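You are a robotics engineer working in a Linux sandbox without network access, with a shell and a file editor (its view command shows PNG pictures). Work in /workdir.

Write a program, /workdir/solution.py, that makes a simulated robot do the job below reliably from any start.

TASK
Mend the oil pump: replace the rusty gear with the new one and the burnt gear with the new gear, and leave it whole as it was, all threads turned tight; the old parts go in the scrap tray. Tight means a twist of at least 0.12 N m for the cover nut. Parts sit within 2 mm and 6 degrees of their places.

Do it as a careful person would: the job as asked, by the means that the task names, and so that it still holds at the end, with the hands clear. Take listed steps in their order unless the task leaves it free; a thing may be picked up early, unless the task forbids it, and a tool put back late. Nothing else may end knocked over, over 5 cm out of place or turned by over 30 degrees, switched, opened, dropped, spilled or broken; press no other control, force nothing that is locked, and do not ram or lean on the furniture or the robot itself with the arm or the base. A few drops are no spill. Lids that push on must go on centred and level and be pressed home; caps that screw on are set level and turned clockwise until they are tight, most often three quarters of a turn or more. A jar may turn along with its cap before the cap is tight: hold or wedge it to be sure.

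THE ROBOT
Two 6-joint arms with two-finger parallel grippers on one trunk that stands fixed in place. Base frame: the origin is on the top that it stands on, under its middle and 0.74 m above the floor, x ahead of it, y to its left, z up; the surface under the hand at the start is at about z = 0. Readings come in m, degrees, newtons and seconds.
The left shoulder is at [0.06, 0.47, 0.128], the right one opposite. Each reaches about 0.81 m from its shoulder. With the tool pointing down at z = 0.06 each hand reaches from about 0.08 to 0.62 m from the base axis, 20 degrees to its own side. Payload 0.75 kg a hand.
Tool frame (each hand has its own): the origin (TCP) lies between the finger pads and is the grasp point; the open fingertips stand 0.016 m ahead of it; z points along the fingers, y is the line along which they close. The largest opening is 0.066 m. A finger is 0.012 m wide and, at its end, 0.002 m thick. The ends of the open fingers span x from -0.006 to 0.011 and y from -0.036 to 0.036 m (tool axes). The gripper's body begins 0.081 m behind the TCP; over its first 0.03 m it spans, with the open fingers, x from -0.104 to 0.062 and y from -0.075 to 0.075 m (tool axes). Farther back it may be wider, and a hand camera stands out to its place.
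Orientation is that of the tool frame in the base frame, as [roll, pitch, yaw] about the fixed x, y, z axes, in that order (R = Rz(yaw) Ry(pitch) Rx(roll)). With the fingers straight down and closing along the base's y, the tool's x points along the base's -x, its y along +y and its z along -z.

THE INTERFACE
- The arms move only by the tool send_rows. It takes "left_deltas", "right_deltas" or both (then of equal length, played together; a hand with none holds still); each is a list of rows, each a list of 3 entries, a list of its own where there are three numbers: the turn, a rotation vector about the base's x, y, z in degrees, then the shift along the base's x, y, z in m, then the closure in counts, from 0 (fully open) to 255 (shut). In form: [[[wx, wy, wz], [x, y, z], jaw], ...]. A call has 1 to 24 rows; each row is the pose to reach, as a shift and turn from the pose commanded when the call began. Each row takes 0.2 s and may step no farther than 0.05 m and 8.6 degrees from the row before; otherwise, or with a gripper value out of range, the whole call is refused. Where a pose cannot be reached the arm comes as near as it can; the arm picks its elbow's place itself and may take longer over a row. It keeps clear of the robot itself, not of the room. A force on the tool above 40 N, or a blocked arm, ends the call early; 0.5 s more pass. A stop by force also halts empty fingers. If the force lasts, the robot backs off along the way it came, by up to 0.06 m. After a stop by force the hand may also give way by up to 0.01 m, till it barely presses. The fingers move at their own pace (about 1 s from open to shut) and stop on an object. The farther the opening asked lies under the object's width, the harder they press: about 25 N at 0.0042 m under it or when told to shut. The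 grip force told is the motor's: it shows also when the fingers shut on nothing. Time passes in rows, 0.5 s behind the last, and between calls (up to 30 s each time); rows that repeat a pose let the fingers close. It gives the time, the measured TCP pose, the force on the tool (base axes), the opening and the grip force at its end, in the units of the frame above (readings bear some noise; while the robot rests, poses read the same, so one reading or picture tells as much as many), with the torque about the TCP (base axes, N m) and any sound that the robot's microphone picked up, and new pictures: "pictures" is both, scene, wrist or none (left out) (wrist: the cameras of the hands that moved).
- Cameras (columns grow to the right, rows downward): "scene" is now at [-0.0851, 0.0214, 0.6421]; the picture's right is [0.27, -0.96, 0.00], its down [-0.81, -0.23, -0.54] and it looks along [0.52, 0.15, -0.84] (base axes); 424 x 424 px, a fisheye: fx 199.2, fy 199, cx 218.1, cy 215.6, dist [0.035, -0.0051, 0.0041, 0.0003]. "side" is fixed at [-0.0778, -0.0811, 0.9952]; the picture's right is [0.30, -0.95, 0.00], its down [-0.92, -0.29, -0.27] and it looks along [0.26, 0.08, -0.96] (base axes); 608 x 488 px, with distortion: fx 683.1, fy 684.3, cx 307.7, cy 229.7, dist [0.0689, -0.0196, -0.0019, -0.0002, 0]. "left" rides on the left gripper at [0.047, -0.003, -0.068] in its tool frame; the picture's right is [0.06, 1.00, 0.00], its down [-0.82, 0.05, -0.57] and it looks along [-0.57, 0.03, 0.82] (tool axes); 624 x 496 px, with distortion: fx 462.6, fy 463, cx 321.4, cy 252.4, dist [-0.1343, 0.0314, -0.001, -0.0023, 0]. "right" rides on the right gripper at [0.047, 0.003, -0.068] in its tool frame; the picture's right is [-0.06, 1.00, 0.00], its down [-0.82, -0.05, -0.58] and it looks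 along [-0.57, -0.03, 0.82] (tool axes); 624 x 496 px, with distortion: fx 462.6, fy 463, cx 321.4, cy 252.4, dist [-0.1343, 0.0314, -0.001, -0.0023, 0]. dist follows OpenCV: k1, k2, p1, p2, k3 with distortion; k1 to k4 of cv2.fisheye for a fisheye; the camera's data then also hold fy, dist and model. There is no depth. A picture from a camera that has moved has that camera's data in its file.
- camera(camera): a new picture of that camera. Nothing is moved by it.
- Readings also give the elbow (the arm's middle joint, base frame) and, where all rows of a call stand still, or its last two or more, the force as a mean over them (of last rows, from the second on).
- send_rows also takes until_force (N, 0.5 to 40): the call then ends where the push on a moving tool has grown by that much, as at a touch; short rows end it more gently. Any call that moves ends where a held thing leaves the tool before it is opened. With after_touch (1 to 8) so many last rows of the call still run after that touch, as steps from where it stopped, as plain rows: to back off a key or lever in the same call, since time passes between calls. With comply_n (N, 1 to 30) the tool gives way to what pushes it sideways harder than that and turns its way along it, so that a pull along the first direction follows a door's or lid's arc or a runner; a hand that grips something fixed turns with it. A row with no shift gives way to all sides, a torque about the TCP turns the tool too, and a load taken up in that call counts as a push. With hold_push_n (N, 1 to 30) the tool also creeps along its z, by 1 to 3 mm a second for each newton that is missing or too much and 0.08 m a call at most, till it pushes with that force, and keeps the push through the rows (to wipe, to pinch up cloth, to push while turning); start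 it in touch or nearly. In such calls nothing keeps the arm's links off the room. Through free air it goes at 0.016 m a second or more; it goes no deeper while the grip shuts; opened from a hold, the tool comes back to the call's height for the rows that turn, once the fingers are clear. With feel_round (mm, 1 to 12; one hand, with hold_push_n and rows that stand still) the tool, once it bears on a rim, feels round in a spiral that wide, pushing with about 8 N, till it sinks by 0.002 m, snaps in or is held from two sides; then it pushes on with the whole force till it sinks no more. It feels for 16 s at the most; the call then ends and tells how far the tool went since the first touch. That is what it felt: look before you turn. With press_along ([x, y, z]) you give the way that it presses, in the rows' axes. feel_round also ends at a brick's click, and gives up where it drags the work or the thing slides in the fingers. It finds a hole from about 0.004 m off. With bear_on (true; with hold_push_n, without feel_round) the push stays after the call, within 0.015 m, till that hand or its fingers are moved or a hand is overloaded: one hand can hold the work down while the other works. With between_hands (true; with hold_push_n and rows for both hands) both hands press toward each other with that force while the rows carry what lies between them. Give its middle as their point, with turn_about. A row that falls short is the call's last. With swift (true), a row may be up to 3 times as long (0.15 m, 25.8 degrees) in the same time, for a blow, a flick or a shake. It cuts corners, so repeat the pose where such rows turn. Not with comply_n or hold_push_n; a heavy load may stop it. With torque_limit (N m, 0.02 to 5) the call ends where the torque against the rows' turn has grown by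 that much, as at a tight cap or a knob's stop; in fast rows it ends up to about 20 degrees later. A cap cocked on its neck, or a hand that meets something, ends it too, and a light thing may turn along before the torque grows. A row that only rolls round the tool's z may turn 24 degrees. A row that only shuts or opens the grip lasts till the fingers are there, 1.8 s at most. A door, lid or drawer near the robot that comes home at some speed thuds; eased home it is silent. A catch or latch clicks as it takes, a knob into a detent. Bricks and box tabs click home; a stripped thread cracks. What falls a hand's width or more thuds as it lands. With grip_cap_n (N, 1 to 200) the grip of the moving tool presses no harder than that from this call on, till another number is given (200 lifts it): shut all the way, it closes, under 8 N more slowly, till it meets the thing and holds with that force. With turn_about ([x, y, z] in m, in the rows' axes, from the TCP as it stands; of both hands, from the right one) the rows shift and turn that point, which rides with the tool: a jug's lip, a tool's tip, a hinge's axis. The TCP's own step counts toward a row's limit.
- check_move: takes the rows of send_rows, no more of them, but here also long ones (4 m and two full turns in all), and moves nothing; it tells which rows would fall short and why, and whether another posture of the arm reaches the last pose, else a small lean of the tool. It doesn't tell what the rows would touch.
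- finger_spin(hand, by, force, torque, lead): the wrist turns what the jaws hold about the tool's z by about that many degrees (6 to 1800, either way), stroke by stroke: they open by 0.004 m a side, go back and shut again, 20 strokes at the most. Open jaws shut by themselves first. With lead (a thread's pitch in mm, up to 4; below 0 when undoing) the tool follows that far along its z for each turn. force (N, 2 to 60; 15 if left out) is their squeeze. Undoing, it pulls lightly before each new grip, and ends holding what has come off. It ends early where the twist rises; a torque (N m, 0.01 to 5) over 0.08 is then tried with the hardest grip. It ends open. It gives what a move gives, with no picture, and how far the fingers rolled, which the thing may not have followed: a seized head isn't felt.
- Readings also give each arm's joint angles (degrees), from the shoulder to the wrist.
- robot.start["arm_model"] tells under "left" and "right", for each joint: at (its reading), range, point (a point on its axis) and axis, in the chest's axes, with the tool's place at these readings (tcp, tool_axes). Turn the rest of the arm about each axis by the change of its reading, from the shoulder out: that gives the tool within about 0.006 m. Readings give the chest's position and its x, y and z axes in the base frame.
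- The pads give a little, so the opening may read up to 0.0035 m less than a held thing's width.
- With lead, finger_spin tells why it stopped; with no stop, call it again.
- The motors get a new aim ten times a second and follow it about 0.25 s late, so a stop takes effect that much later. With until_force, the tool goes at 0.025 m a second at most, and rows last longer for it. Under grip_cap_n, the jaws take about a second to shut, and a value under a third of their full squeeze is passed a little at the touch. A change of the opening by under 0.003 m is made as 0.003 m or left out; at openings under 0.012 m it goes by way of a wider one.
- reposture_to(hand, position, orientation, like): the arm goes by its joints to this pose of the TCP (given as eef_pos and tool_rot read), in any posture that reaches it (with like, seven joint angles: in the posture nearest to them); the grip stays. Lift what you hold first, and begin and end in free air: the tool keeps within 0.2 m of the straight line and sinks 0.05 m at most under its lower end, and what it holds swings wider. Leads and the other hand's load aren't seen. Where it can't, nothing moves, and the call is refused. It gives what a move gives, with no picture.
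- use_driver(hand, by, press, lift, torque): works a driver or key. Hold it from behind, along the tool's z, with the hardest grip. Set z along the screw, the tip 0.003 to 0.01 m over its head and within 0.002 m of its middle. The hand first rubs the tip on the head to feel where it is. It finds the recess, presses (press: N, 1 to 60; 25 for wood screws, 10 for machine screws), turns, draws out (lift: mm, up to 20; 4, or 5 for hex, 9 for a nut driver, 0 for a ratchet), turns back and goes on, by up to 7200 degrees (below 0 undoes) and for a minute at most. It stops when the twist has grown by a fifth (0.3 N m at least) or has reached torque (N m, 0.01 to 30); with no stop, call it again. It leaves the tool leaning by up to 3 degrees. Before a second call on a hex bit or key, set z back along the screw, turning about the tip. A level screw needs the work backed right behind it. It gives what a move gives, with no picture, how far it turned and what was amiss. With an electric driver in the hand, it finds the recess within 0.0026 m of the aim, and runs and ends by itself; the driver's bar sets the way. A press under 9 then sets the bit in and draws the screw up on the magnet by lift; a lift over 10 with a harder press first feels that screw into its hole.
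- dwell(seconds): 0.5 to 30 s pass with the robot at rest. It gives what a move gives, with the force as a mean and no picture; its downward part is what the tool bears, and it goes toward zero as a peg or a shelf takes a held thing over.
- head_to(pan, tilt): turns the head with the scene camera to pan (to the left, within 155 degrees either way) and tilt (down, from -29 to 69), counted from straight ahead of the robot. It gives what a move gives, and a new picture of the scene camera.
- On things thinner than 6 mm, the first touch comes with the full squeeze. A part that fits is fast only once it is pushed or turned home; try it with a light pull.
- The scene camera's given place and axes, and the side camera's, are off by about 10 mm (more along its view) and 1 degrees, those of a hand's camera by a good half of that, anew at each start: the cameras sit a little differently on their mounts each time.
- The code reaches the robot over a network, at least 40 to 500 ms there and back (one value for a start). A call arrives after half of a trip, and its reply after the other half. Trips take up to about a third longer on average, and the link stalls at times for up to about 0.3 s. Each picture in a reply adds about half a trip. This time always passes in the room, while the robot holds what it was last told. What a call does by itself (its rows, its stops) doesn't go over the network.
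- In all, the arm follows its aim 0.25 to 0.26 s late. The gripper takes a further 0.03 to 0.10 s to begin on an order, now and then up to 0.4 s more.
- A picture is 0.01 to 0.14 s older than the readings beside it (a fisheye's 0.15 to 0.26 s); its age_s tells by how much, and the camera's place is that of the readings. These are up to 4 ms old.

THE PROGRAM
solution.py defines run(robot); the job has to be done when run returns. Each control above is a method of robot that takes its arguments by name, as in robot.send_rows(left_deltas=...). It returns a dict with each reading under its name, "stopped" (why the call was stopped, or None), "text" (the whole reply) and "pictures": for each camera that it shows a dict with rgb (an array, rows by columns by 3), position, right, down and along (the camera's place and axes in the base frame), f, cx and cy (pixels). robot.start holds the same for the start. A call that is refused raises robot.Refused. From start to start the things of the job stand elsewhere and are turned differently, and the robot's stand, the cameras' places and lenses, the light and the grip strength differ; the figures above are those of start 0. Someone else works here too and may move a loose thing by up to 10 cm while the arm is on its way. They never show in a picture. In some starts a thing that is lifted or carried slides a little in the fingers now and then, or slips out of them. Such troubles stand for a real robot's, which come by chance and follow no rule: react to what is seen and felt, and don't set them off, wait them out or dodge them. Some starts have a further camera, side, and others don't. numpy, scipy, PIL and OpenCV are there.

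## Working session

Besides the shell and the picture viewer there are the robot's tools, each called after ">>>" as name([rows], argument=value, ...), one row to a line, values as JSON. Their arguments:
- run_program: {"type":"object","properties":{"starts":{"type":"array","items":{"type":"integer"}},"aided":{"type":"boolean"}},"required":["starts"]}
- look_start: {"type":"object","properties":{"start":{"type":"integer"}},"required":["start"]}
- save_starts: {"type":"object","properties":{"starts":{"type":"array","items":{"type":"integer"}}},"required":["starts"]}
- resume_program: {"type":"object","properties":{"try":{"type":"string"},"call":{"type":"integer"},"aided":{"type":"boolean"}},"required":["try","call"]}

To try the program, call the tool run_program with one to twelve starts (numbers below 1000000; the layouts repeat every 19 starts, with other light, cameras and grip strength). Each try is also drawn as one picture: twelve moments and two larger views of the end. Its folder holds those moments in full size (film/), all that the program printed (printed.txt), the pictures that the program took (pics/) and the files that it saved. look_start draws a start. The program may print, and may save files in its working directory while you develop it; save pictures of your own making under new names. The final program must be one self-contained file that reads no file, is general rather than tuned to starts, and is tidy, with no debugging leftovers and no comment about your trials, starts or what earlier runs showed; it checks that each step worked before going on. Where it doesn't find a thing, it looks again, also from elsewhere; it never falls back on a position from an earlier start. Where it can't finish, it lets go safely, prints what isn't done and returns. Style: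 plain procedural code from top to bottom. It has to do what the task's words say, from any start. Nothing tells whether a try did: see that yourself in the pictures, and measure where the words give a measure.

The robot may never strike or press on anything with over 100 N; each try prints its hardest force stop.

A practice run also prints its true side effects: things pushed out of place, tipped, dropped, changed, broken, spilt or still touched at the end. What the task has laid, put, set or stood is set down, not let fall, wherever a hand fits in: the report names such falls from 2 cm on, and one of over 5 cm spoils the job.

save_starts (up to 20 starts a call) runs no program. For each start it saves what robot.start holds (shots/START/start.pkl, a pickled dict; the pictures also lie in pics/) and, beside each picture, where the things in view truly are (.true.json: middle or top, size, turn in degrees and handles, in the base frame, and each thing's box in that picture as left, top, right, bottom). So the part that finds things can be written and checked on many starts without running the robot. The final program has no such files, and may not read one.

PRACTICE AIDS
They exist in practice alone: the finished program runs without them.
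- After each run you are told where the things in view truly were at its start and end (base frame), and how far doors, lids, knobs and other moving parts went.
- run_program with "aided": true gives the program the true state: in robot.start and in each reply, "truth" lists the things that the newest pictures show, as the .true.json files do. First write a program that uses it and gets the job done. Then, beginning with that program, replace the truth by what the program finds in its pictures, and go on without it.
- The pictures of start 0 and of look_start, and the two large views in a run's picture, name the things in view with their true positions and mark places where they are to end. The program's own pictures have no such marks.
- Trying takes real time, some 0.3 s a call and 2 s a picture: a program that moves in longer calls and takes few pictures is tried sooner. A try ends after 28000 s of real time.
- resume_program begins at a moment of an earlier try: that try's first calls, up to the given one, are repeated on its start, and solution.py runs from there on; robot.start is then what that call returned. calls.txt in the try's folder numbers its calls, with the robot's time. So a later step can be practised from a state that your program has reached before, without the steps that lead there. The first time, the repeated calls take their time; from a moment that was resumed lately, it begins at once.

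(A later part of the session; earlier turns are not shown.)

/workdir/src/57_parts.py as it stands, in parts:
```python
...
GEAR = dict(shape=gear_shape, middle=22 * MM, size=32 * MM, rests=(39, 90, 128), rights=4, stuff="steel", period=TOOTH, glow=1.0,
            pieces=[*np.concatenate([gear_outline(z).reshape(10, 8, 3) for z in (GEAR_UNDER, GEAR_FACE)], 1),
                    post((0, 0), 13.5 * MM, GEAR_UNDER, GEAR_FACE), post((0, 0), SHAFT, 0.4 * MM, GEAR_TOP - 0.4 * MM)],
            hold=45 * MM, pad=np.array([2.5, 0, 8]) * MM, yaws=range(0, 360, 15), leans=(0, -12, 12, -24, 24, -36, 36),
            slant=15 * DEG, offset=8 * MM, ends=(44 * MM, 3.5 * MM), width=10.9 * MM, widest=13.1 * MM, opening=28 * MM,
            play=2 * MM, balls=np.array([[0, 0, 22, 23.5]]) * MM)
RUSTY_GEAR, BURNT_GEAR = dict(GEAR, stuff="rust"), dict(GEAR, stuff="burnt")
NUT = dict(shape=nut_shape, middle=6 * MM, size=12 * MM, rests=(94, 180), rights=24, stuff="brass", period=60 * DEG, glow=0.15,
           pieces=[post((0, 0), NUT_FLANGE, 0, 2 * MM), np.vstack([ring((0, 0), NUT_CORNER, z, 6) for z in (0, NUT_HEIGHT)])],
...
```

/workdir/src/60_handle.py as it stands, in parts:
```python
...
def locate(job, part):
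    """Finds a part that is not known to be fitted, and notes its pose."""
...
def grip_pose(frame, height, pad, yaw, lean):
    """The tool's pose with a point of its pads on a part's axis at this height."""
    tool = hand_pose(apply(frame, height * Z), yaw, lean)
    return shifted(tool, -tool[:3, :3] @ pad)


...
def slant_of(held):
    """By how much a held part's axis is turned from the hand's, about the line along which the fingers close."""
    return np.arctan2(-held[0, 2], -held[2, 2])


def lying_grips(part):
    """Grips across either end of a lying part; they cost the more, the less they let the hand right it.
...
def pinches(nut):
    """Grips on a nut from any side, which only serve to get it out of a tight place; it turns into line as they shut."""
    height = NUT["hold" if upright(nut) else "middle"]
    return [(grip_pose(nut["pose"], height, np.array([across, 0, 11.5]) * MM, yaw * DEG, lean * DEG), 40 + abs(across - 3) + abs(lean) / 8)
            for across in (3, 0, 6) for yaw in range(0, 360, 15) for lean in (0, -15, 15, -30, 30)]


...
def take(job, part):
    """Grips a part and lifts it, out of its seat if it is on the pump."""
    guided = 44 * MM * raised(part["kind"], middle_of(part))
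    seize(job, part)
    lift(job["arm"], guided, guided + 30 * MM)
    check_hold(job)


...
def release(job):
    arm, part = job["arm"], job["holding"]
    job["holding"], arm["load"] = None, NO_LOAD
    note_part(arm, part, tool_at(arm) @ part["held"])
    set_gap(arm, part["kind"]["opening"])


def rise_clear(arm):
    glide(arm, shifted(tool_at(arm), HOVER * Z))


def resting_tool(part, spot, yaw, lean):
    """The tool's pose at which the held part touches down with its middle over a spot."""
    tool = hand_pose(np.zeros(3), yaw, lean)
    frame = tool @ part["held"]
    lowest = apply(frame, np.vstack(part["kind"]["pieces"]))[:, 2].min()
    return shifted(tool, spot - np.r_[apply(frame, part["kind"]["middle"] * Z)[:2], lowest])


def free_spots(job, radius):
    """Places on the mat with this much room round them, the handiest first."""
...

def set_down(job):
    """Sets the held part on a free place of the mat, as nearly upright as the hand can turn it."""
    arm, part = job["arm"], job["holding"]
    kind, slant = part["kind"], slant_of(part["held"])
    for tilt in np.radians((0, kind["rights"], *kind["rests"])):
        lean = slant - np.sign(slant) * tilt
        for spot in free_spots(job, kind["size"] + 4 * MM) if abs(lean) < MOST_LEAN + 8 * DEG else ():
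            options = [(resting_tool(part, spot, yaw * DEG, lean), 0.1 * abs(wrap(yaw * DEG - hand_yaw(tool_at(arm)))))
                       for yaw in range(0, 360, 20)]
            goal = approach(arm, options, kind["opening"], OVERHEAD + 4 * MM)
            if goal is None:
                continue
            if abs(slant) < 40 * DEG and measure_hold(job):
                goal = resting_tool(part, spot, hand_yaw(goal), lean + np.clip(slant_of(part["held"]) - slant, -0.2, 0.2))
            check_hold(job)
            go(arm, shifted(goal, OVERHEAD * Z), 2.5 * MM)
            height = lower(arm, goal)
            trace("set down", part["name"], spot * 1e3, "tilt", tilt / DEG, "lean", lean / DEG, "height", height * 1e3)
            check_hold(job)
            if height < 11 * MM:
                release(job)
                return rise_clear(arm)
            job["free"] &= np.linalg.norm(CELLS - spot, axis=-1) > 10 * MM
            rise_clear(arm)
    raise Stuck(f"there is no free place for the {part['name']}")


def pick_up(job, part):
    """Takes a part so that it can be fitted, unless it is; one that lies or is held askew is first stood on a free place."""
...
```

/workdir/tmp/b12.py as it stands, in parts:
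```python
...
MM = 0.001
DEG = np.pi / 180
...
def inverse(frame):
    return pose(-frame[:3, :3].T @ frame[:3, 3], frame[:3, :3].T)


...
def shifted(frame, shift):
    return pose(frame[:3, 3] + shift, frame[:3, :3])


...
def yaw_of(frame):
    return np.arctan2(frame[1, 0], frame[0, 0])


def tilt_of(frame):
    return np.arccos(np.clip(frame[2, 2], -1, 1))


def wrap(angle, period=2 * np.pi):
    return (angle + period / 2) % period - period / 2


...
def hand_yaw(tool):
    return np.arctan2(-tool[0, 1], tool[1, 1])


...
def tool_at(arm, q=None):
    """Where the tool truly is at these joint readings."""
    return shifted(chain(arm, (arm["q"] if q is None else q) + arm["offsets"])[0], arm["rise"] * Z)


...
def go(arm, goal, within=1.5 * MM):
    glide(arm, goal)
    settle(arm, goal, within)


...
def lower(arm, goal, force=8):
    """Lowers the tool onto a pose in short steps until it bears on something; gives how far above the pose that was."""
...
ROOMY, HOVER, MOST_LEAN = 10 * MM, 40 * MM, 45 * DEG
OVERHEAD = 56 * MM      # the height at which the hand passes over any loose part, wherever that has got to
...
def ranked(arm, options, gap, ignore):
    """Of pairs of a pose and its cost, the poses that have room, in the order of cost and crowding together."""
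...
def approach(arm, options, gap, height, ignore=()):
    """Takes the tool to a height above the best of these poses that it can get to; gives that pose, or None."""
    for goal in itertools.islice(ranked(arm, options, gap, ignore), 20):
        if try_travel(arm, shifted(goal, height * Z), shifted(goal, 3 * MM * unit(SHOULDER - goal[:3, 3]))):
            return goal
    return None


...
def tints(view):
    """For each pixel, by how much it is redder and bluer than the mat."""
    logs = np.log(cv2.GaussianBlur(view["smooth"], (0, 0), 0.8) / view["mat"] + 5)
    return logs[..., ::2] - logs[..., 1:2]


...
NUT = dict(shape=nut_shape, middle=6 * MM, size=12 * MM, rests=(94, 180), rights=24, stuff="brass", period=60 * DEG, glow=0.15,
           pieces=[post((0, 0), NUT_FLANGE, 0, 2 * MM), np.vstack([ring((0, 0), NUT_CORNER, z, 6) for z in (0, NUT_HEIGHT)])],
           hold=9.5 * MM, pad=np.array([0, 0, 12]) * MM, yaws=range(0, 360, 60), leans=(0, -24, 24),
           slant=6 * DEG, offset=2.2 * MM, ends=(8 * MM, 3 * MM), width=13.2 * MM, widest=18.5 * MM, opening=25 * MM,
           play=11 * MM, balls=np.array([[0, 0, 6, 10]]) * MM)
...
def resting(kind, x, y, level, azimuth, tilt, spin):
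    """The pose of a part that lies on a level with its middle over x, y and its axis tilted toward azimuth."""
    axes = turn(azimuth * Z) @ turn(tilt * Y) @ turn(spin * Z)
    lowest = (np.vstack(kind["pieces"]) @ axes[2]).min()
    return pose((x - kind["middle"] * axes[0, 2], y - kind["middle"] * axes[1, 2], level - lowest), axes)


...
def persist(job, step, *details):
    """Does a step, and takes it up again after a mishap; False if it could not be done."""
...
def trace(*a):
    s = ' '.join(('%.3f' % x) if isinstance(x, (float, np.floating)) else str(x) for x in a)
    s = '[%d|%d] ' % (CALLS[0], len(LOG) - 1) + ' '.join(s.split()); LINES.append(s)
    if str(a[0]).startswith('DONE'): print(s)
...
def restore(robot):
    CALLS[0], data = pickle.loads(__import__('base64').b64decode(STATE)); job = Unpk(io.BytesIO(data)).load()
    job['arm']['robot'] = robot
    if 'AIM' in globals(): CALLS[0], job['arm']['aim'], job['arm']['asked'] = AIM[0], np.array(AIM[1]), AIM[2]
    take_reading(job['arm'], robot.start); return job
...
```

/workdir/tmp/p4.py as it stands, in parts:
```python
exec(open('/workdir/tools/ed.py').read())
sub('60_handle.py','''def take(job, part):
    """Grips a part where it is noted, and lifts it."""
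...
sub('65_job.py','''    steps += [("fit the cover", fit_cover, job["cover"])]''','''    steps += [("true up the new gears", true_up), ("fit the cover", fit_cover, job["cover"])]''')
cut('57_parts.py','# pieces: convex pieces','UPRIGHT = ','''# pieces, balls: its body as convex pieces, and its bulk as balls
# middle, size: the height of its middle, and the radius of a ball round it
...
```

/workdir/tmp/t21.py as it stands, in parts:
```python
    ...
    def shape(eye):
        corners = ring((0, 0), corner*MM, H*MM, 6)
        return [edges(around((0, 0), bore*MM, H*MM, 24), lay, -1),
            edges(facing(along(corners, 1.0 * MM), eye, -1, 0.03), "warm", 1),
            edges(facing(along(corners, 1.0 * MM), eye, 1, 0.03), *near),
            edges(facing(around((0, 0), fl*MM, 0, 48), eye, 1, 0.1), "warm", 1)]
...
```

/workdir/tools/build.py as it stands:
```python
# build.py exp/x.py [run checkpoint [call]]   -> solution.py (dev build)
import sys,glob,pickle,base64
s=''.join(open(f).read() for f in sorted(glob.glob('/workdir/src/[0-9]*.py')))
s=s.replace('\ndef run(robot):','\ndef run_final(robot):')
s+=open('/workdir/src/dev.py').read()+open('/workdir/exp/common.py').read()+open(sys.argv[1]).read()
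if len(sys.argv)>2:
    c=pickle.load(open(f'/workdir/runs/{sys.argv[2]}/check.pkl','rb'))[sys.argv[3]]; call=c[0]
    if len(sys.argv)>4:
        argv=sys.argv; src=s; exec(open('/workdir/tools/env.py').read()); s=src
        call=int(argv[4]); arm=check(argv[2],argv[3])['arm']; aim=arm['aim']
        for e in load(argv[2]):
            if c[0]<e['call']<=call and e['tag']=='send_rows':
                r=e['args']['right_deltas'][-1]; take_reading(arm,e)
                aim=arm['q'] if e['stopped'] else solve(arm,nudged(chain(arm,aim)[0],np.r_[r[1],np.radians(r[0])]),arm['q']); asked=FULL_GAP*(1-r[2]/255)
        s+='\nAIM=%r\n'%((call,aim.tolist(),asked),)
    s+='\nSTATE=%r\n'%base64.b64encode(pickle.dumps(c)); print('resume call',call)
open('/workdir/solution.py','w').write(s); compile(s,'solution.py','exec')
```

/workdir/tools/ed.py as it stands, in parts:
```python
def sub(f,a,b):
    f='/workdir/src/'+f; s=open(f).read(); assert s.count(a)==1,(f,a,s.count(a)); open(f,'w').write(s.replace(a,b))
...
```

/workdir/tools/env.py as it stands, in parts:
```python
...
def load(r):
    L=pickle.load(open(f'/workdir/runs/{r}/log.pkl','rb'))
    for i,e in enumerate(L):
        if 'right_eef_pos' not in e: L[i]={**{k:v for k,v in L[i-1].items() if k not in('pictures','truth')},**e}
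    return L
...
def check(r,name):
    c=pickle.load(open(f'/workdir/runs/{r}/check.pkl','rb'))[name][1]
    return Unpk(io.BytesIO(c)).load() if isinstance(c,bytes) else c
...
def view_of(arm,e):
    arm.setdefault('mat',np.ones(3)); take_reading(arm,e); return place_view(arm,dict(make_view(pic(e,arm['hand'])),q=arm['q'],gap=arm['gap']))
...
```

```bash
cd /workdir && cat tools/ed.py && cat src/20_arm.py
```

```text
def sub(f,a,b):
    f='/workdir/src/'+f; s=open(f).read(); assert s.count(a)==1,(f,a,s.count(a)); open(f,'w').write(s.replace(a,b))
def cut(f,a,b,new):
    """replace from marker a up to (not including) marker b (None: the end)"""
    f='/workdir/src/'+f; s=open(f).read(); assert s.count(a)==1,(f,a,s.count(a)); i=s.index(a); j=len(s) if b is None else s.index(b,i+1); open(f,'w').write(s[:i]+new+s[j:])
# ---------------------------------------------------------------- the arm

JOINTS = [0, 1, 3, 4, 5, 6]
BAND = np.array([0.18, 0.85, 0.45, 0.40, 0.45, 0.28]) * DEG     # how far a joint may trail its aim
DRAG = np.array([0.12, 0.65, 0.30, 0.25, 0.30, 0.18]) * DEG     # how far it trails after a long move
DRAG_AT_ONCE = np.array([0.08, 0.60, 0.10, 0.0, 0.0, 0.05]) * DEG   # and after a very short one
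LEAST = np.array([0.04, 0.08, 0.10, 0.15, 0.15, 0.20]) * DEG    # the least correction worth trying
SAG = np.array([0.0, -1.0, -0.45, 0.0, 0.0, 0.0]) * DEG         # command minus reading, at rest
FULL_GAP = 66 * MM
TIP, WRIST = 16 * MM, 204 * MM                                  # ahead of and behind the TCP


def make_arm(robot, hand):
    start = robot.start
    model, chest = start["arm_model"][hand], np.array(start["chest position"])
    arm = dict(robot=robot, hand=hand, asked=FULL_GAP, rest=SAG, offsets=np.zeros(6), rise=0.0, load=NO_LOAD, adrift=False,
               room=robot_solids(), mat=np.ones(3), pump_sights=[], finger_sights=[],
               zero=np.radians(model["at"])[JOINTS], limits=np.radians(model["range"])[JOINTS],
               points=np.array(model["point"])[JOINTS] + chest, axes=unit(np.array(model["axis"])[JOINTS]),
               tool=pose(model["tcp"] + chest, Rotation.from_matrix(np.transpose(model["tool_axes"])).as_matrix()))
    take_reading(arm, start)
    arm["aim"] = arm["q"] + SAG
    arm["mount"] = arm["told_mount"] = inverse(read_pose(arm)) @ camera_pose(start["pictures"][hand])
    return arm


def camera_pose(picture):
    axes = np.transpose([picture["right"], picture["down"], picture["along"]])
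    return pose(picture["position"], Rotation.from_matrix(axes).as_matrix())


def read_pose(arm):
    reply, hand = arm["reply"], arm["hand"]
    return pose(reply[hand + "_eef_pos"], Rotation.from_euler("xyz", reply[hand + "_tool_rot"], True).as_matrix())


def take_reading(arm, reply):
    arm["reply"] = reply
    arm["q"] = solve(arm, read_pose(arm), np.radians(reply[arm["hand"] + "_joint angles"])[JOINTS])
    arm["gap"] = reply[arm["hand"] + "_finger_gap"]


def chain(arm, q):
    """The tool's pose at these joint angles, and its Jacobian."""
    frame, axes, points = np.eye(4), [], []
    for axis, point, angle in zip(arm["axes"], arm["points"], q - arm["zero"]):
        axes.append(frame[:3, :3] @ axis)
        points.append(apply(frame, point))
        step = turn(axis * angle)
        frame = frame @ pose(point - step @ point, step)
    frame = frame @ arm["tool"]
    return frame, np.vstack([np.cross(axes, frame[:3, 3] - points).T, np.transpose(axes)])


def solve(arm, goal, q):
    for _ in range(60):
        frame, jacobian = chain(arm, q)
        miss = difference(goal, frame)
        if np.abs(miss).max() < 1e-6:
            break
        step = np.linalg.solve(jacobian.T @ jacobian + 1e-6 * np.eye(6), jacobian.T @ miss)
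        q = q + step * min(1.0, 0.3 / max(np.abs(step).max(), 1e-9))
    return q


def tool_at(arm, q=None):
    """Where the tool truly is at these joint readings."""
    return shifted(chain(arm, (arm["q"] if q is None else q) + arm["offsets"])[0], arm["rise"] * Z)


def joints_near(arm, goal, q):
    return solve(arm, shifted(goal, -arm["rise"] * Z), q + arm["offsets"]) - arm["offsets"]


def within_limits(arm, q):
    return (q > arm["limits"][:, 0] + 4 * DEG).all() and (q < arm["limits"][:, 1] - 4 * DEG).all() and q[4] > 18 * DEG


def joints_for(arm, goal):
    """The right arm's joint readings, elbow up and wrist bent, at a pose of the tool; None if it is out of reach."""
    wrist = goal[:3, 3] - WRIST * goal[:3, 2]
    out = wrist - arm["points"][1]
    if not 0.16 < np.linalg.norm(out) < 0.598:
        return None
    bearing = np.arctan2(out[1], out[0])
    q = joints_near(arm, hand_pose(wrist - WRIST * Z, bearing), np.r_[bearing, 20 * DEG, 90 * DEG, 0, 70 * DEG, 0])
    q = np.r_[(q + arm["offsets"])[:3], 0, 0, 0]
    straight, jacobian = chain(arm, q)
    axes = np.c_[jacobian[3:, 3:5], np.cross(jacobian[3:, 3], jacobian[3:, 4])]
    q[3:] = Rotation.from_matrix(axes.T @ goal[:3, :3] @ straight[:3, :3].T @ axes).as_euler("XYX")
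    q = joints_near(arm, goal, q - arm["offsets"])
    reached = np.abs(difference(tool_at(arm, q), goal)).max() < 1e-4
    return q if reached and within_limits(arm, q) and abs(q[3]) < 110 * DEG else None


def rows_for(arm, aims, gaps):
    """The rows that lead from the present aim through these aims and openings."""
    origin, rows, swing = chain(arm, arm["aim"])[0], [], np.zeros(3)
    for aim, gap in zip(aims, gaps):
        change = difference(chain(arm, aim)[0], origin)
        swing = min(change[3:], change[3:] - 2 * np.pi * unit(change[3:]), key=lambda way: np.linalg.norm(way - swing))
        rows.append([np.degrees(swing).tolist(), change[:3].tolist(), round(255 * (1 - gap / FULL_GAP))])
    return {arm["hand"] + "_deltas": rows}


def send(arm, aims, gaps=None, **options):
    """Plays joint aims, each with its opening, with more rows between far ones; False if the arm stopped or fell short."""
    steps = []
    for begin, end, gap in zip([arm["aim"], *aims], aims, gaps or [arm["asked"]] * len(aims)):
        change = difference(chain(arm, end)[0], chain(arm, begin)[0])
        limit = 22 * DEG if np.abs(end - begin)[:5].max() < 1e-9 else 7.5 * DEG
        count = int(max(np.linalg.norm(change[:3]) / 0.044, np.linalg.norm(change[3:]) / limit,
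                        np.abs(end - begin).max() / 22 / DEG)) + 1
        steps += [(begin + (end - begin) * (k + 1) / count, min(gap, FULL_GAP)) for k in range(count)]
    for first in range(0, len(steps), 24):
        batch = steps[first:first + 24]
        take_reading(arm, arm["robot"].send_rows(**rows_for(arm, *zip(*batch)), **options))
        arm["aim"], arm["asked"] = batch[-1]
        if arm["reply"]["stopped"] or "out of reach" in arm["reply"]["text"]:
            arm["aim"], arm["adrift"] = arm["q"] if arm["reply"]["stopped"] else idle(arm), True
            trace("TEXT halted", arm["reply"]["text"][-200:])
            return False
    return True


def restate(arm, frame):
    """In free air, gives the robot a whole pose close by as its aim: rows only give changes, and a stop moves their origin."""
    take_reading(arm, arm["robot"].reposture_to(
        hand=arm["hand"], position=frame[:3, 3].tolist(), like=arm["reply"][arm["hand"] + "_joint angles"],
        orientation=Rotation.from_matrix(frame[:3, :3]).as_euler("xyz", True).tolist()))
    arm["aim"], arm["adrift"], arm["rest"] = solve(arm, frame, arm["q"]), False, SAG


def move(arm, aims):
    """Plays aims in free air, and learns from the lag where the middle of each joint's dead band lies."""
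    before = arm["q"]
    if not send(arm, aims):
        raise Stuck(arm["reply"]["stopped"] or "the arm fell short of a pose")
    lag, moved = arm["aim"] - arm["q"], arm["q"] - before
    if (np.abs(lag - arm["rest"]) > BAND + 0.7 * DEG).any(): trace("  LAG", (lag - arm["rest"]) / DEG, arm["reply"][arm["hand"] + "_ft_force"])
    rest = np.where(np.abs(moved) > 1.5 * DEG, 0.5 * (arm["rest"] + lag - np.sign(moved) * DRAG), arm["rest"])
    arm["rest"] = np.clip(np.clip(rest, lag - BAND, lag + BAND), SAG - 1.6 * DEG, SAG + 1.6 * DEG)


def idle(arm):
    """The aims in the middle of the joints' dead bands, at which the hand neither pushes nor creeps."""
    return arm["q"] + arm["rest"]


def slack(arm):
    return arm["aim"] - idle(arm)


def relax(arm):
    send(arm, [idle(arm)])


def aim_for(arm, q):
    """The aim that takes the joints from where they are to q, across their dead bands."""
    miss = q - arm["q"]
    drag = np.sign(miss) * np.minimum(DRAG, DRAG_AT_ONCE + 0.25 * np.abs(miss))
    aim = q + arm["rest"] + drag
    aim = np.where((arm["aim"] - aim) * miss > 0, np.where(np.abs(slack(arm)) < 1.01 * BAND, arm["aim"] + miss, aim), aim)
    return np.where(np.abs(miss) > LEAST, aim, idle(arm))


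def line(arm, begin, end):
    """Joint steps that take the TCP along a straight line."""
    start, goal = tool_at(arm, begin)[:3, 3], tool_at(arm, end)[:3, 3]
    count = int(max(np.linalg.norm(goal - start) / 0.03, np.abs(end - begin).max() / (6.5 * DEG))) + 1
    steps = []
    for share in np.arange(1, count + 1) / count:
        q = begin + share * (end - begin)
        on_line = joints_near(arm, pose(start + share * (goal - start), tool_at(arm, q)[:3, :3]), q)
        steps.append(on_line if np.abs(on_line - q).max() < 0.8 else q)
    return steps


def follow(arm, end):
    lag = aim_for(arm, end) - end
    move(arm, [q + lag for q in line(arm, arm["q"], end)])


def glide(arm, goal):
    """Moves the tool on a straight line through free air, to a pose not far off."""
    end = joints_near(arm, goal, arm["q"])
    if np.abs(difference(tool_at(arm, end), goal)).max() > 1e-3:
        raise Stuck("a place is out of reach")
    follow(arm, end)


def miss_at(arm, goal, point):
    """How far a point of the tool's frame is from where it would be at the goal."""
    return apply(goal, point) - apply(tool_at(arm), point)


def settle(arm, goal, within=1.5 * MM, tries=6):
    """Brings the tool onto a pose close by in a few corrections of all joints."""
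    q = joints_near(arm, goal, arm["q"])
    for _ in range(tries):
        if np.linalg.norm(miss_at(arm, goal, TIP * Z)) < within and np.abs(q - arm["q"]).max() < 0.3 * DEG + within / 0.3:
            break
        move(arm, [aim_for(arm, q)])


def go(arm, goal, within=1.5 * MM):
    glide(arm, goal)
    settle(arm, goal, within)


def pinpoint(arm, goal, point, within=0.45 * MM):
    """Trims the place of a point of the tool with the waist, the shoulder and the wrist.

    The wrist cannot make small steps, so it swings away and comes back from the same side each time."""
    trimmed, wrist = [0, 1, 4], None
    for attempt in range(30):
        miss = miss_at(arm, goal, point)
        if np.hypot(*miss[:2]) < within * (1 + attempt / 30) and abs(miss[2]) < 1 * MM:
            relax(arm)
            miss = miss_at(arm, goal, point)
            if np.hypot(*miss[:2]) < within * (1.3 + attempt / 30):
                trace("pinpoint", attempt, miss * 1e3)
                return
        frame, jacobian = chain(arm, arm["q"] + arm["offsets"])
        levers = (jacobian[:3] + np.cross(jacobian[3:].T, frame[:3, :3] @ point).T)[:, trimmed]
        need = np.linalg.solve(levers, miss)
        worth = np.abs(need) * np.linalg.norm(levers, axis=0) > [0.55 * within, 0.8 * MM, 0.7 * within]
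        aim = arm["aim"].copy()
        for joint, change in zip(trimmed[:2], need * worth):
            way = np.sign(change)
            aim[joint] += 0.8 * change + way * max(DRAG_AT_ONCE[joint] - way * slack(arm)[joint], 0)
        if worth[2]:
            wrist = arm["q"][4] + need[2] + arm["rest"][4] + DRAG[4] if wrist is None else wrist + 0.6 * need[2]
            aim[4] = wrist
        move(arm, [aim - 1.1 * DEG * np.eye(6)[4]] * (2 * int(worth[2])) + [aim])
    relax(arm)


def sink(arm, depth):
    """Lowers the tool with the shoulder alone, which leaves the other joints where they were trimmed."""
    angle = -depth / chain(arm, arm["q"] + arm["offsets"])[1][2, 1]
    change = np.eye(6)[1] * (angle + np.sign(angle) * DRAG[1] - slack(arm)[1])
    send(arm, [arm["aim"] + 0.5 * change, arm["aim"] + change])


def dive(arm, goal, height, point):
    """Brings a point of the tool exactly onto its place at the goal: trimmed at this height, then lowered."""
    q = joints_near(arm, goal, arm["q"])
    q[1] += height / chain(arm, q + arm["offsets"])[1][2, 1]
    above = tool_at(arm, q)
    go(arm, shifted(above, 8 * MM * Z))
    settle(arm, above)
    pinpoint(arm, above, point)
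    sink(arm, -miss_at(arm, goal, point)[2])


def lower(arm, goal, force=8):
    """Lowers the tool onto a pose in short steps until it bears on something; gives how far above the pose that was."""
    height = -miss_at(arm, goal, np.zeros(3))[2]
    for aimed in np.arange(height - 3 * MM, -24 * MM, -3 * MM):
        free = send(arm, [aim_for(arm, joints_near(arm, shifted(goal, aimed * Z), arm["q"]))])
        height = -miss_at(arm, goal, np.zeros(3))[2]
        trace("   lower", aimed * 1e3, miss_at(arm, goal, TIP * Z) * 1e3, arm["reply"]["right_ft_force"])
        if not free or push(arm) > force:
            break
    relax(arm)
    return height


def lift(arm, guided, height):
    """Raises the tool straight up by a height, the guided part of it in short steps."""
    start = tool_at(arm)
    for rise in np.arange(4 * MM, guided, 4 * MM):
        move(arm, [aim_for(arm, joints_near(arm, shifted(start, rise * Z), arm["q"]))])
        if rise - (tool_at(arm)[2, 3] - start[2, 3]) > 14 * MM:
            relax(arm)
            raise Stuck("something holds the part down")
    glide(arm, shifted(start, height * Z))


def rolled(aim, angle):
    """An aim with the hand turned about its own axis, counter-clockwise as seen from behind it."""
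    return aim - np.eye(6)[5] * angle


def push(arm):
    """The force with which the tool presses down, the joints' friction included."""
    return arm["reply"][arm["hand"] + "_ft_force"][2]


def twist(arm):
    """The torque against a clockwise turn of the hand about its own axis."""
    return -read_pose(arm)[:3, 2] @ arm["reply"][arm["hand"] + "_moment"]


def set_gap(arm, gap):
    """Lets the arm relax, then opens or shuts the fingers."""
    send(arm, [idle(arm)] * 4, [arm["asked"]] * 2 + [gap] * 2)
```

```bash
cd /workdir && cat > tmp/nutl.py <<'EOF'
exec(open('/workdir/tools/env.py').read())
import time
job=check('042_start15','s2'); arm=job['arm']; nut=job['nuts'][0]
print({k:(np.round(v['points'].mean(0)*1e3)) for k,v in arm['room'].items()})
arm['room'].pop(nut['name'],None)
spots=list(free_spots(job,NUT['size']+4*MM))[:4]; print(np.array(spots)*1e3)
for rights in (24,36):
 NUT['rights']=rights; NUT['rests']=(100,180)
 for sp in spots:
  t=time.time(); out=[]
  for az in range(0,360,30):
    f=resting(NUT,sp[0],sp[1],0,az*DEG,100*DEG,0)
    G=[e for e in lying_grips(dict(nut,pose=f)) if e[1]<6]
    g=next(ranked(arm,G,NUT['opening'],()),None)
    out.append('--' if g is None else '%.0f'%(180-tilt_of(g)/DEG))
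  print(rights,sp[:2]*1e3,out,'%.1fs'%(time.time()-t))
EOF
python tmp/nutl.py
```

```text
{'pole foot': array([-0.,  0., 30.]), 'pole collar': array([-0., -0., 50.]), 'pole': array([-32.,   0., 315.]), 'base plate': array([  60., -470.,    6.]), 'base': array([  60., -470.,   39.]), 'shoulder': array([  60., -470.,   95.]), 'left base': array([ 60., 470.,  95.]), 'leaflet': array([419., -27.,  88.]), 'pump': array([119., -69.,  25.]), 'plate': array([133., -69.,   8.]), 'stud 1': array([103., -22.,  56.]), 'stud 2': array([ 104., -116.,   56.]), 'stud 3': array([175., -69.,  56.]), 'tray': array([ 76., 194.,  14.]), 'rack': array([ 200., -287.,   10.]), 'lump 0': array([ 241., -154.,   26.]), 'lump 1': array([  90., -221.,   26.]), 'lump 2': array([ 135., -379.,   26.]), 'lump 3': array([  99., -353.,   26.]), 'lump 4': array([ 156., -404.,   26.]), 'cover': array([130., -69.,  54.]), 'nut 2': array([ 104., -116.,   59.]), 'nut 3': array([175., -69.,  59.]), 'nut 1': array([  20., -160.,    2.])}
[[  21. -162.    0.]
 [ 144. -186.    0.]
 [  24. -198.    0.]
 [ -15. -162.    0.]]
24 [  21. -162.] ['--', '--', '--', '--', '--', '40', '40', '40', '40', '--', '--', '--'] 0.6s
24 [ 144. -186.] ['--', '--', '--', '--', '--', '--', '--', '--', '--', '--', '--', '--'] 0.4s
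24 [  24. -198.] ['--', '--', '--', '--', '--', '40', '40', '40', '40', '--', '--', '--'] 0.5s
24 [ -15. -162.] ['40', '40', '40', '--', '--', '40', '40', '40', '40', '--', '40', '--'] 0.6s
36 [  21. -162.] ['20', '20', '20', '--', '20', '20', '20', '20', '20', '20', '20', '20'] 0.9s
36 [ 144. -186.] ['20', '20', '20', '--', '--', '--', '--', '20', '--', '--', '--', '20'] 0.8s
36 [  24. -198.] ['20', '--', '--', '20', '20', '20', '20', '20', '30', '--', '--', '20'] 0.8s
36 [ -15. -162.] ['20', '20', '20', '20', '20', '20', '20', '20', '20', '20', '20', '20'] 0.9s
```

```bash
cd /workdir && cp -r src src_bak_1230 && python - <<'EOF'
exec(open('/workdir/tools/ed.py').read())
sub('57_parts.py','rests=(94, 180), rights=24','rests=(100, 180), rights=36')
sub('60_handle.py','''def set_down(job):
    """Sets the held part on a free place of the mat, as nearly upright as the hand can turn it."""
    arm, part = job["arm"], job["holding"]
    kind, slant = part["kind"], slant_of(part["held"])
    for tilt in np.radians((0, kind["rights"], *kind["rests"])):
        lean = slant - np.sign(slant) * tilt
        for spot in free_spots(job, kind["size"] + 4 * MM) if abs(lean) < MOST_LEAN + 8 * DEG else ():
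            options = [(resting_tool(part, spot, yaw * DEG, lean), 0.1 * abs(wrap(yaw * DEG - hand_yaw(tool_at(arm)))))
                       for yaw in range(0, 360, 20)]
            goal''','''def rightable(arm, part, frame, tilt):
    """Whether a part that lies at this pose and tilt leaves room for a grip by which the hand can turn it farther up."""
    kind = part["kind"]
    lower_rest = max(rest for rest in (kind["rights"], *kind["rests"]) if rest < tilt)
    grips = [(goal, cost) for goal, cost in lying_grips(dict(part, pose=frame))
             if abs(slant_of(inverse(goal) @ frame)) <= lower_rest * DEG + MOST_LEAN]
    return next(ranked(arm, grips, kind["opening"], ()), None) is not None


def set_down(job):
    """Sets the held part on a free place of the mat, as nearly upright as the hand can turn it."""
    arm, part = job["arm"], job["holding"]
    kind, slant = part["kind"], slant_of(part["held"])
    for tilt in (0, kind["rights"], *kind["rests"]):
        lean = slant - np.sign(slant) * tilt * DEG
        for spot in free_spots(job, kind["size"] + 4 * MM) if abs(lean) < MOST_LEAN + 8 * DEG else ():
            goals = [resting_tool(part, spot, yaw * DEG, lean) for yaw in range(0, 360, 20)]
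            options = [(goal, 0.1 * abs(wrap(hand_yaw(goal) - hand_yaw(tool_at(arm))))) for goal in goals
                       if tilt <= kind["rights"] or rightable(arm, part, goal @ part["held"], tilt)]
            goal''')
sub('60_handle.py','"tilt", tilt / DEG, "lean"','"tilt", tilt, "lean"')
EOF
cat > tmp/nutl.py <<'EOF'
exec(open('/workdir/tools/env.py').read())
import time
for run in ('042_start15','042_start12'):
  job=check(run,'s5'); arm=job['arm']
  for part,tilts in ((job['nuts'][0],(100,180)),(job['new'][0],(39,90,128))):
    kind=part['kind']=NUT if 'nut' in part['name'] else GEAR
    arm['room'].pop(part['name'],None)
    for tilt in tilts:
      t=time.time(); out=[]
      for sp in list(free_spots(job,kind['size']+4*MM))[:6]:
        out.append(sum(rightable(arm,part,resting(kind,sp[0],sp[1],0,az*DEG,tilt*DEG,0),tilt) for az in range(0,360,20)))
      print(run,part['name'],tilt,out,'%.1fs/spot'%((time.time()-t)/6))
EOF
python tmp/nutl.py
```

```text
042_start15 nut 1 100 [18, 7, 15, 16, 9, 2] 2.6s/spot
042_start15 nut 1 180 [18, 18, 18, 18, 18, 0] 16.9s/spot
042_start15 new gear 1 39 [18, 18, 18, 18, 18, 18] 0.8s/spot
042_start15 new gear 1 90 [18, 12, 17, 18, 18, 18] 1.0s/spot
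042_start15 new gear 1 128 [18, 18, 18, 18, 18, 18] 0.6s/spot
042_start12 nut 1 100 [18, 18, 18, 18, 18, 18] 1.6s/spot
042_start12 nut 1 180 [18, 18, 18, 18, 18, 18] 7.8s/spot
042_start12 new gear 1 39 [18, 18, 18, 18, 18, 18] 0.7s/spot
042_start12 new gear 1 90 [18, 18, 18, 18, 18, 18] 0.7s/spot
042_start12 new gear 1 128 [18, 18, 18, 18, 18, 18] 0.6s/spot
```

```bash
cd /workdir && sed -i 's/rests=(100, 180), rights=36/rests=(100, 180), rights=40/' src/57_parts.py && cat > exp/pinch.py <<'EOF'

plain_on = grips_on
FORCE = []
def grips_on(part):
    if not FORCE: return plain_on(part)
    want = FORCE.pop(0)
    if want == 'lean': return [(grip_pose(part['pose'], NUT['hold'], NUT['pad'], yaw_of(part['pose']) + y * DEG, 38 * DEG), 0) for y in NUT['yaws']]
    if want == 'over': return [(g, c % 6 + abs(abs(slant_of(inverse(g) @ part['pose'])) / DEG - 135)) for g, c in lying_grips(part) if c < 20]
    return [(g, c + abs(np.degrees(np.arcsin(min(1, abs(g[:3, 1] @ part['pose'][:3, 2])))) - want)) for g, c in pinches(part)]
def lay(job, nut, tilt):
    arm = job['arm']; slant = slant_of(nut['held']); lean = np.clip(slant - np.sign(slant) * tilt * DEG, -48 * DEG, 48 * DEG)
    for spot in free_spots(job, 0.04):
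        goal = approach(arm, [(resting_tool(nut, spot, y * DEG, lean), 0) for y in range(0, 360, 20)], NUT['opening'], OVERHEAD)
        if goal is not None: break
    go(arm, shifted(goal, 20 * MM * Z)); lower(arm, goal); release(job); rise_clear(arm)
def main(robot):
    job = restore(robot); arm = job['arm']; nut = job['nuts'][0]
    try:
      for want in (None, 'over', 45):
        FORCE[:] = ['lean']; locate(job, nut); take(job, nut); lay(job, nut, 100)
        if want == 'over':
            FORCE[:] = ['over']; locate(job, nut); take(job, nut); lay(job, nut, 180)
        trace('AUDIT ---- toppled', want); FORCE[:] = [want] if want == 45 else []
        pick_up(job, nut); set_down(job)
    except Stuck as e: print('STUCK', e)
    for l in LINES:
        if any(k in l for k in ('AUDIT', 'gripped', 'set down', 'TROUBLE')): print(l[:115])
    persist(job, draw_back)
EOF
python tools/build.py exp/pinch.py 042_start15 s2
```

```text
resume call 177
```

>>> resume_program(try="042_start15", call=177, aided=true)

```text
start 15: the program ran to its end; ended at 568 s after 232 calls; force stops 0; side effects: none; picture: runs/055_start15/film.png
truly, at the start (base frame, m): new gear middle [0.084, -0.224, 0.026], turned 117.0 degrees; new gear middle [0.231, -0.153, 0.026], turned 126.0 degrees; pump cover middle [0.136, -0.07, 0.061], turned -90.0 degrees; cover nut middle [0.1, -0.023, 0.063], turned -90.0 degrees; cover nut middle [0.1, -0.117, 0.063], turned -90.0 degrees; cover nut middle [0.172, -0.07, 0.063], turned -90.0 degrees; scrap tray top [0.072, 0.192, 0.004], turned -64.0 degrees; gear rack middle [0.195, -0.29, 0.01], turned -90.0 degrees; spanner middle [0.4, -0.47, 0.004], turned -30.0 degrees; leaflet middle [0.401, -0.03, 0.133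], turned -94.0 degrees
truly, at the end (base frame, m): new gear middle [0.084, -0.224, 0.026], turned 117.0 degrees; new gear middle [0.231, -0.153, 0.026], turned 126.0 degrees; pump cover middle [0.136, -0.07, 0.061], turned -90.0 degrees; cover nut middle [0.1, -0.117, 0.063], turned -90.0 degrees; cover nut middle [0.172, -0.07, 0.063], turned -90.0 degrees; scrap tray top [0.072, 0.192, 0.004], turned -64.0 degrees; spanner middle [0.4, -0.47, 0.004], turned -30.0 degrees; gear rack middle [0.195, -0.29, 0.01], turned -90.0 degrees; scrap tray middle [0.072, 0.192, 0.014], turned -64.0 degrees
STUCK the nut 1 has moved
[184|7] AUDIT located nut 1 at [ 18.39 -159.58 5.55] err [-1.2 0.6 1.5] tilt 0/0
[193|16] gripped nut 1 tip [ 21.12 -159.78 5.04] yaw -0.5 tilt 38.2 gap 13.0 24.700 F [0.8, -1.3, 0.7] Mz -0.010 No
[209|32] AUDIT ---- toppled None
[224|47] AUDIT located nut 1 at [ -2.51 -158.54 6.6 ] err [-0.3 1.4 1.4] tilt 97/100
[232|55] gripped nut 1 tip [ -0.54 -159.07 1.52] yaw 162.1 tilt 19.9 gap 16.6 24.700 F [-0.6, 2.8, -0.5] Mz -0.060 
[258|81] set down nut 1 [ 21. -162. 0.] tilt 40 lean 37.088 height -1.208
[267|90] AUDIT located nut 1 at [ 12.14 -161.48 6.15] err [-1. 0.4 0.9] tilt 0/0
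[278|101] gripped nut 1 tip [ 14.36 -162.08 5.36] yaw 169.1 tilt 0.1 gap 13.0 25.000 F [-0.2, 1.7, 1.1] Mz -0.050 N
[280|103] AUDIT held nut 1 at [ 13.82 -164.34 35.43] err [-0.6 1.3 0.6] tilt 0/1
[283|106] AUDIT held nut 1 at [ 23.59 -162.94 66.58] err [-0.4 1. 0.4] tilt 1/1
[306|129] set down nut 1 [ 21. -162. 0.] tilt 0 lean -0.466 height -1.012
[315|138] AUDIT located nut 1 at [ 17.67 -158.87 6.17] err [-0.5 0.9 0.8] tilt 0/0
[326|149] gripped nut 1 tip [ 19.54 -158.12 5.8 ] yaw 40.0 tilt 38.0 gap 13.0 25.100 F [-1.2, 1.3, 0.9] Mz 0.020 No
[355|178] AUDIT located nut 1 at [ -1.78 -159.04 7.94] err [-1.1 0.9 0.1] tilt 98/100
[367|190] gripped nut 1 tip [ -3.29 -158.53 6.16] yaw 162.2 tilt 20.3 gap 16.6 25.300 F [-0.1, -1.5, 0.0] Mz -0.010
[385|208] AUDIT ---- toppled over
```

```bash
cd /workdir && tail -22 runs/055_start15/trace.txt | cut -c1-170; cat tools/v.py; grep -n "def audit" -A14 src/dev.py
```

```text
[347|170] standing 0.318 55 -1.022 5.341
[347|170] lying [163. 97.75 37.5 ] 0.000 0.810 [(5298, 100), (5099, 100), (4442, 180)]
[355|178] lying [162. 98.5 30. ] 0.000 0.802 [(10444, 100), (9630, 100), (8707, 180)]
[355|178] AUDIT located nut 1 at [ -1.78 -159.04 7.94] err [-1.1 0.9 0.1] tilt 98/100
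[359|182] hover outline nut 1 0.824
[367|190] gripped nut 1 tip [ -3.29 -158.53 6.16] yaw 162.2 tilt 20.3 gap 16.6 25.300 F [-0.1, -1.5, 0.0] Mz -0.010 None
[374|197] lower 16.355 [ -0.5 1.07 -16.06] [-0.8, 0.2, 1.3]
[375|198] lower 13.355 [ -0.51 0.45 -13.06] [0.8, -1.1, 1.6]
[376|199] lower 10.355 [ -0.61 -0.6 -10.31] [-1.2, 2.0, 1.4]
[377|200] lower 7.355 [-1.18 0.32 -7.64] [1.5, -3.5, 1.2]
[378|201] lower 4.355 [-0.94 0.02 -4.33] [1.5, -3.8, 2.2]
[379|202] lower 1.355 [-0.96 0.29 -1.44] [1.2, -2.0, 3.2]
[380|203] lower -1.645 [-1.2 0.55 1.44] [1.4, -4.2, 4.6]
[381|204] lower -4.645 [ 0.03 -0.12 2.26] [1.4, -2.3, 7.7]
[382|205] lower -7.645 [ 0.73 -0.57 3.07] [-1.2, -3.3, 14.1]
[385|208] AUDIT ---- toppled over
[392|215] standing 0.292 47 -0.071 0.008
[392|215] standing 0.414 70 -0.500 8.863
[392|215] lying [277. 183. 24.38] 0.000 0.855 [(6307, 180), (6307, 180), (5862, 100)]
[400|223] lying [336. 181.5 22.5] 0.000 0.845 [(12621, 180), (12621, 180), (11425, 100)]
[405|228] hover outline nut 1 -0.278
[409|232] LAG [-0.95 0.77 -0.55 0.14 -0.11 -0.83] [-2.1, -0.2, 0.4]
import sys
args=sys.argv[1:]
exec(open('/workdir/tools/env.py').read())
L=load(args[0]); a,b,cols,sc=int(args[1]),int(args[2]),int(args[3]),float(args[4])
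T=[]
for i in range(a,min(b+1,len(L))):
    if 'right' in L[i]['pictures']:
        im=cv2.resize(pic(L[i])['rgb'],None,fx=sc,fy=sc,interpolation=cv2.INTER_AREA); cv2.putText(im,str(i),(4,16),0,0.55,(255,255,0),2); T.append(im)
montage(T,cols)
50:def audit(job, part, tag):
51-    """truth minus estimate, in the program's frame"""
52-    arm = job['arm']; T = arm['reply'].get('truth')
53-    if not T or 'fix' not in job: return
54-    key = {'n': 'cover nut', 'c': 'pump cover', 'r': 'rusty gear', 'b': 'burnt gear'}[part['name'][0]] if not part['name'].startswith('new') else 'new gear'
55-    frame = tool_at(arm) @ part['held'] if job['holding'] is part else part['pose']
56-    mine = apply(frame, {'cover nut': [0, 0, .0065], 'pump cover': [.006, 0, .0125]}.get(key, [0, 0, .026]))
57-    C = [(apply(job['fix'], t['centre']), t) for t in T if t['name'] == key and 'centre' in t]
58-    if not C: return
59-    c, t = min(C, key=lambda e: np.linalg.norm(e[0] - mine))
60-    trace('  AUDIT', tag, part['name'], 'at', mine * 1e3, 'err', ((c - mine) * 1e3).round(1), 'tilt %.0f/%d' % (tilt_of(frame) / DEG, t['tilt']))
61-def note_truth(job):
62-    for e in LOG[:1] + LOG[1:][::-1]:
63-        c = [t for t in e.get('truth') or [] if t['name'] == 'pump cover' and 'centre' in t]
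64-        if c: job['fix'] = job['pump'] @ inverse(flat_pose(c[0]['centre'][0] - .006, c[0]['centre'][1])); return
```

```bash
cd /workdir && python tools/v.py 055_start15 30 56 3 0.6; python - <<'EOF'
import sys
exec(open('/workdir/tools/env.py').read())
L=load('055_start15'); print(len(L),[i for i in range(len(L)) if 'right' in L[i]['pictures']])
EOF
python tools/v.py 055_start15 208 232 3 0.6
```

```text
233 [4, 7, 11, 36, 39, 43, 47, 51, 87, 90, 94, 103, 106, 135, 138, 142, 167, 170, 174, 178, 182, 212, 215, 219, 223, 228]
```

View /workdir/tmp/a.png

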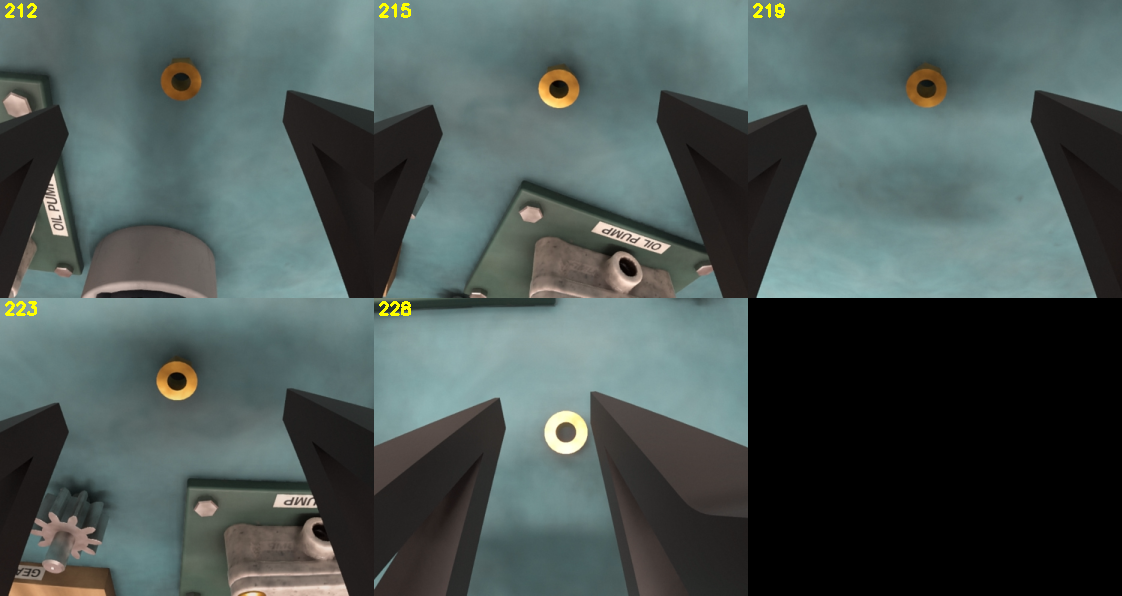

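```bash
cd /workdir && grep -n "def tints" -A32 src/*.py | cut -d- -f3- | cut -c1-160; python - <<'EOF'
exec(open('/workdir/tools/env.py').read())
L=load('055_start15'); job=check('042_start15','s2'); arm=job['arm']
for i,(x,y) in ((228,(338,225)),(223,(308,140))):
  v=view_of(arm,L[i]); t=tints(v); print(v['rgb'][y-2:y+3,x-3:x+8].reshape(-1,3).mean(0), t[y-2:y+3,x-3:x+8].reshape(-1,t.shape[-1]).mean(0))
  for x,y in ((296,225),(320,200),(320,250)): print(v['rgb'][y,x],t[y,x],end=' ')
  print()
EOF
```

```text
src/52_map.py:21:def tints(view):
    """For each pixel, by how much it is redder and bluer than the mat."""
    logs = np.log(cv2.GaussianBlur(view["smooth"], (0, 0), 0.8) / view["mat"] + 5)
    return logs[..., ::2] - logs[..., 1:2]


def stuffs(tint):
    """What each pixel or cell is made of, to judge by its tint."""
    red, blue = tint[..., 0], tint[..., 1]
    return {name: (red > reds[0]) & (red < reds[1]) & (blue > blues[0]) & (blue < blues[1]) for name, (reds, blues) in TINTS.items()}


def screen(arm, view, names):
    """A mask of the fingers, their load and the named solids."""
    rows, columns = view["hidden"].shape
    ways = rays(view, np.mgrid[2:columns:4, 2:rows:4].reshape(2, -1).T - 0.5)
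    hit = np.zeros(len(ways), bool)
    for name in set(names) & set(arm["room"]):
        hit |= struck(arm["room"][name], view["pose"][:3, 3], ways, 3 * MM)
    mask = cv2.resize(hit.reshape(-1, len(range(2, rows, 4))).T.astype(np.uint8), (columns, rows)) | view["hidden"]
    for ball in arm["load"]:
        cover_up(view, mask, apply(view["tool"], ball[:3] + ball[3] * np.r_[np.eye(3), -np.eye(3)]))
    return mask


def bench_map(arm, views, height):
    """What each cell at this height is made of, by the median of the views that show it."""
    cells, layers = CELLS + height * Z, []
    for view in views:
        pixels, eye = project(view, cells), view["pose"][:3, 3]
        far = np.linalg.norm(cells - eye, axis=-1)
        seen = (pixels > 1).all(-1) & (pixels < np.array(view["hidden"].shape[::-1]) - 2).all(-1)
        seen &= ((cells - eye) @ view["pose"][:3, 2] > 0.6 * far) & (eye[2] > 0.45 * far)
[230.85 227.71 182.4 ] [ 0.23 -0.21]
[255 255 231] [ 0.21 -0.09] [252 255 199] [ 0.21 -0.24] [255 255 239] [ 0.21 -0.06] 
[116.29  83.89  38.02] [ 0.46 -0.66]
[ 94 105 103] [ 0.1  -0.01] [ 89 100  98] [ 0.09 -0.01] [102 118 117] [ 0.07 -0.  ] 
```

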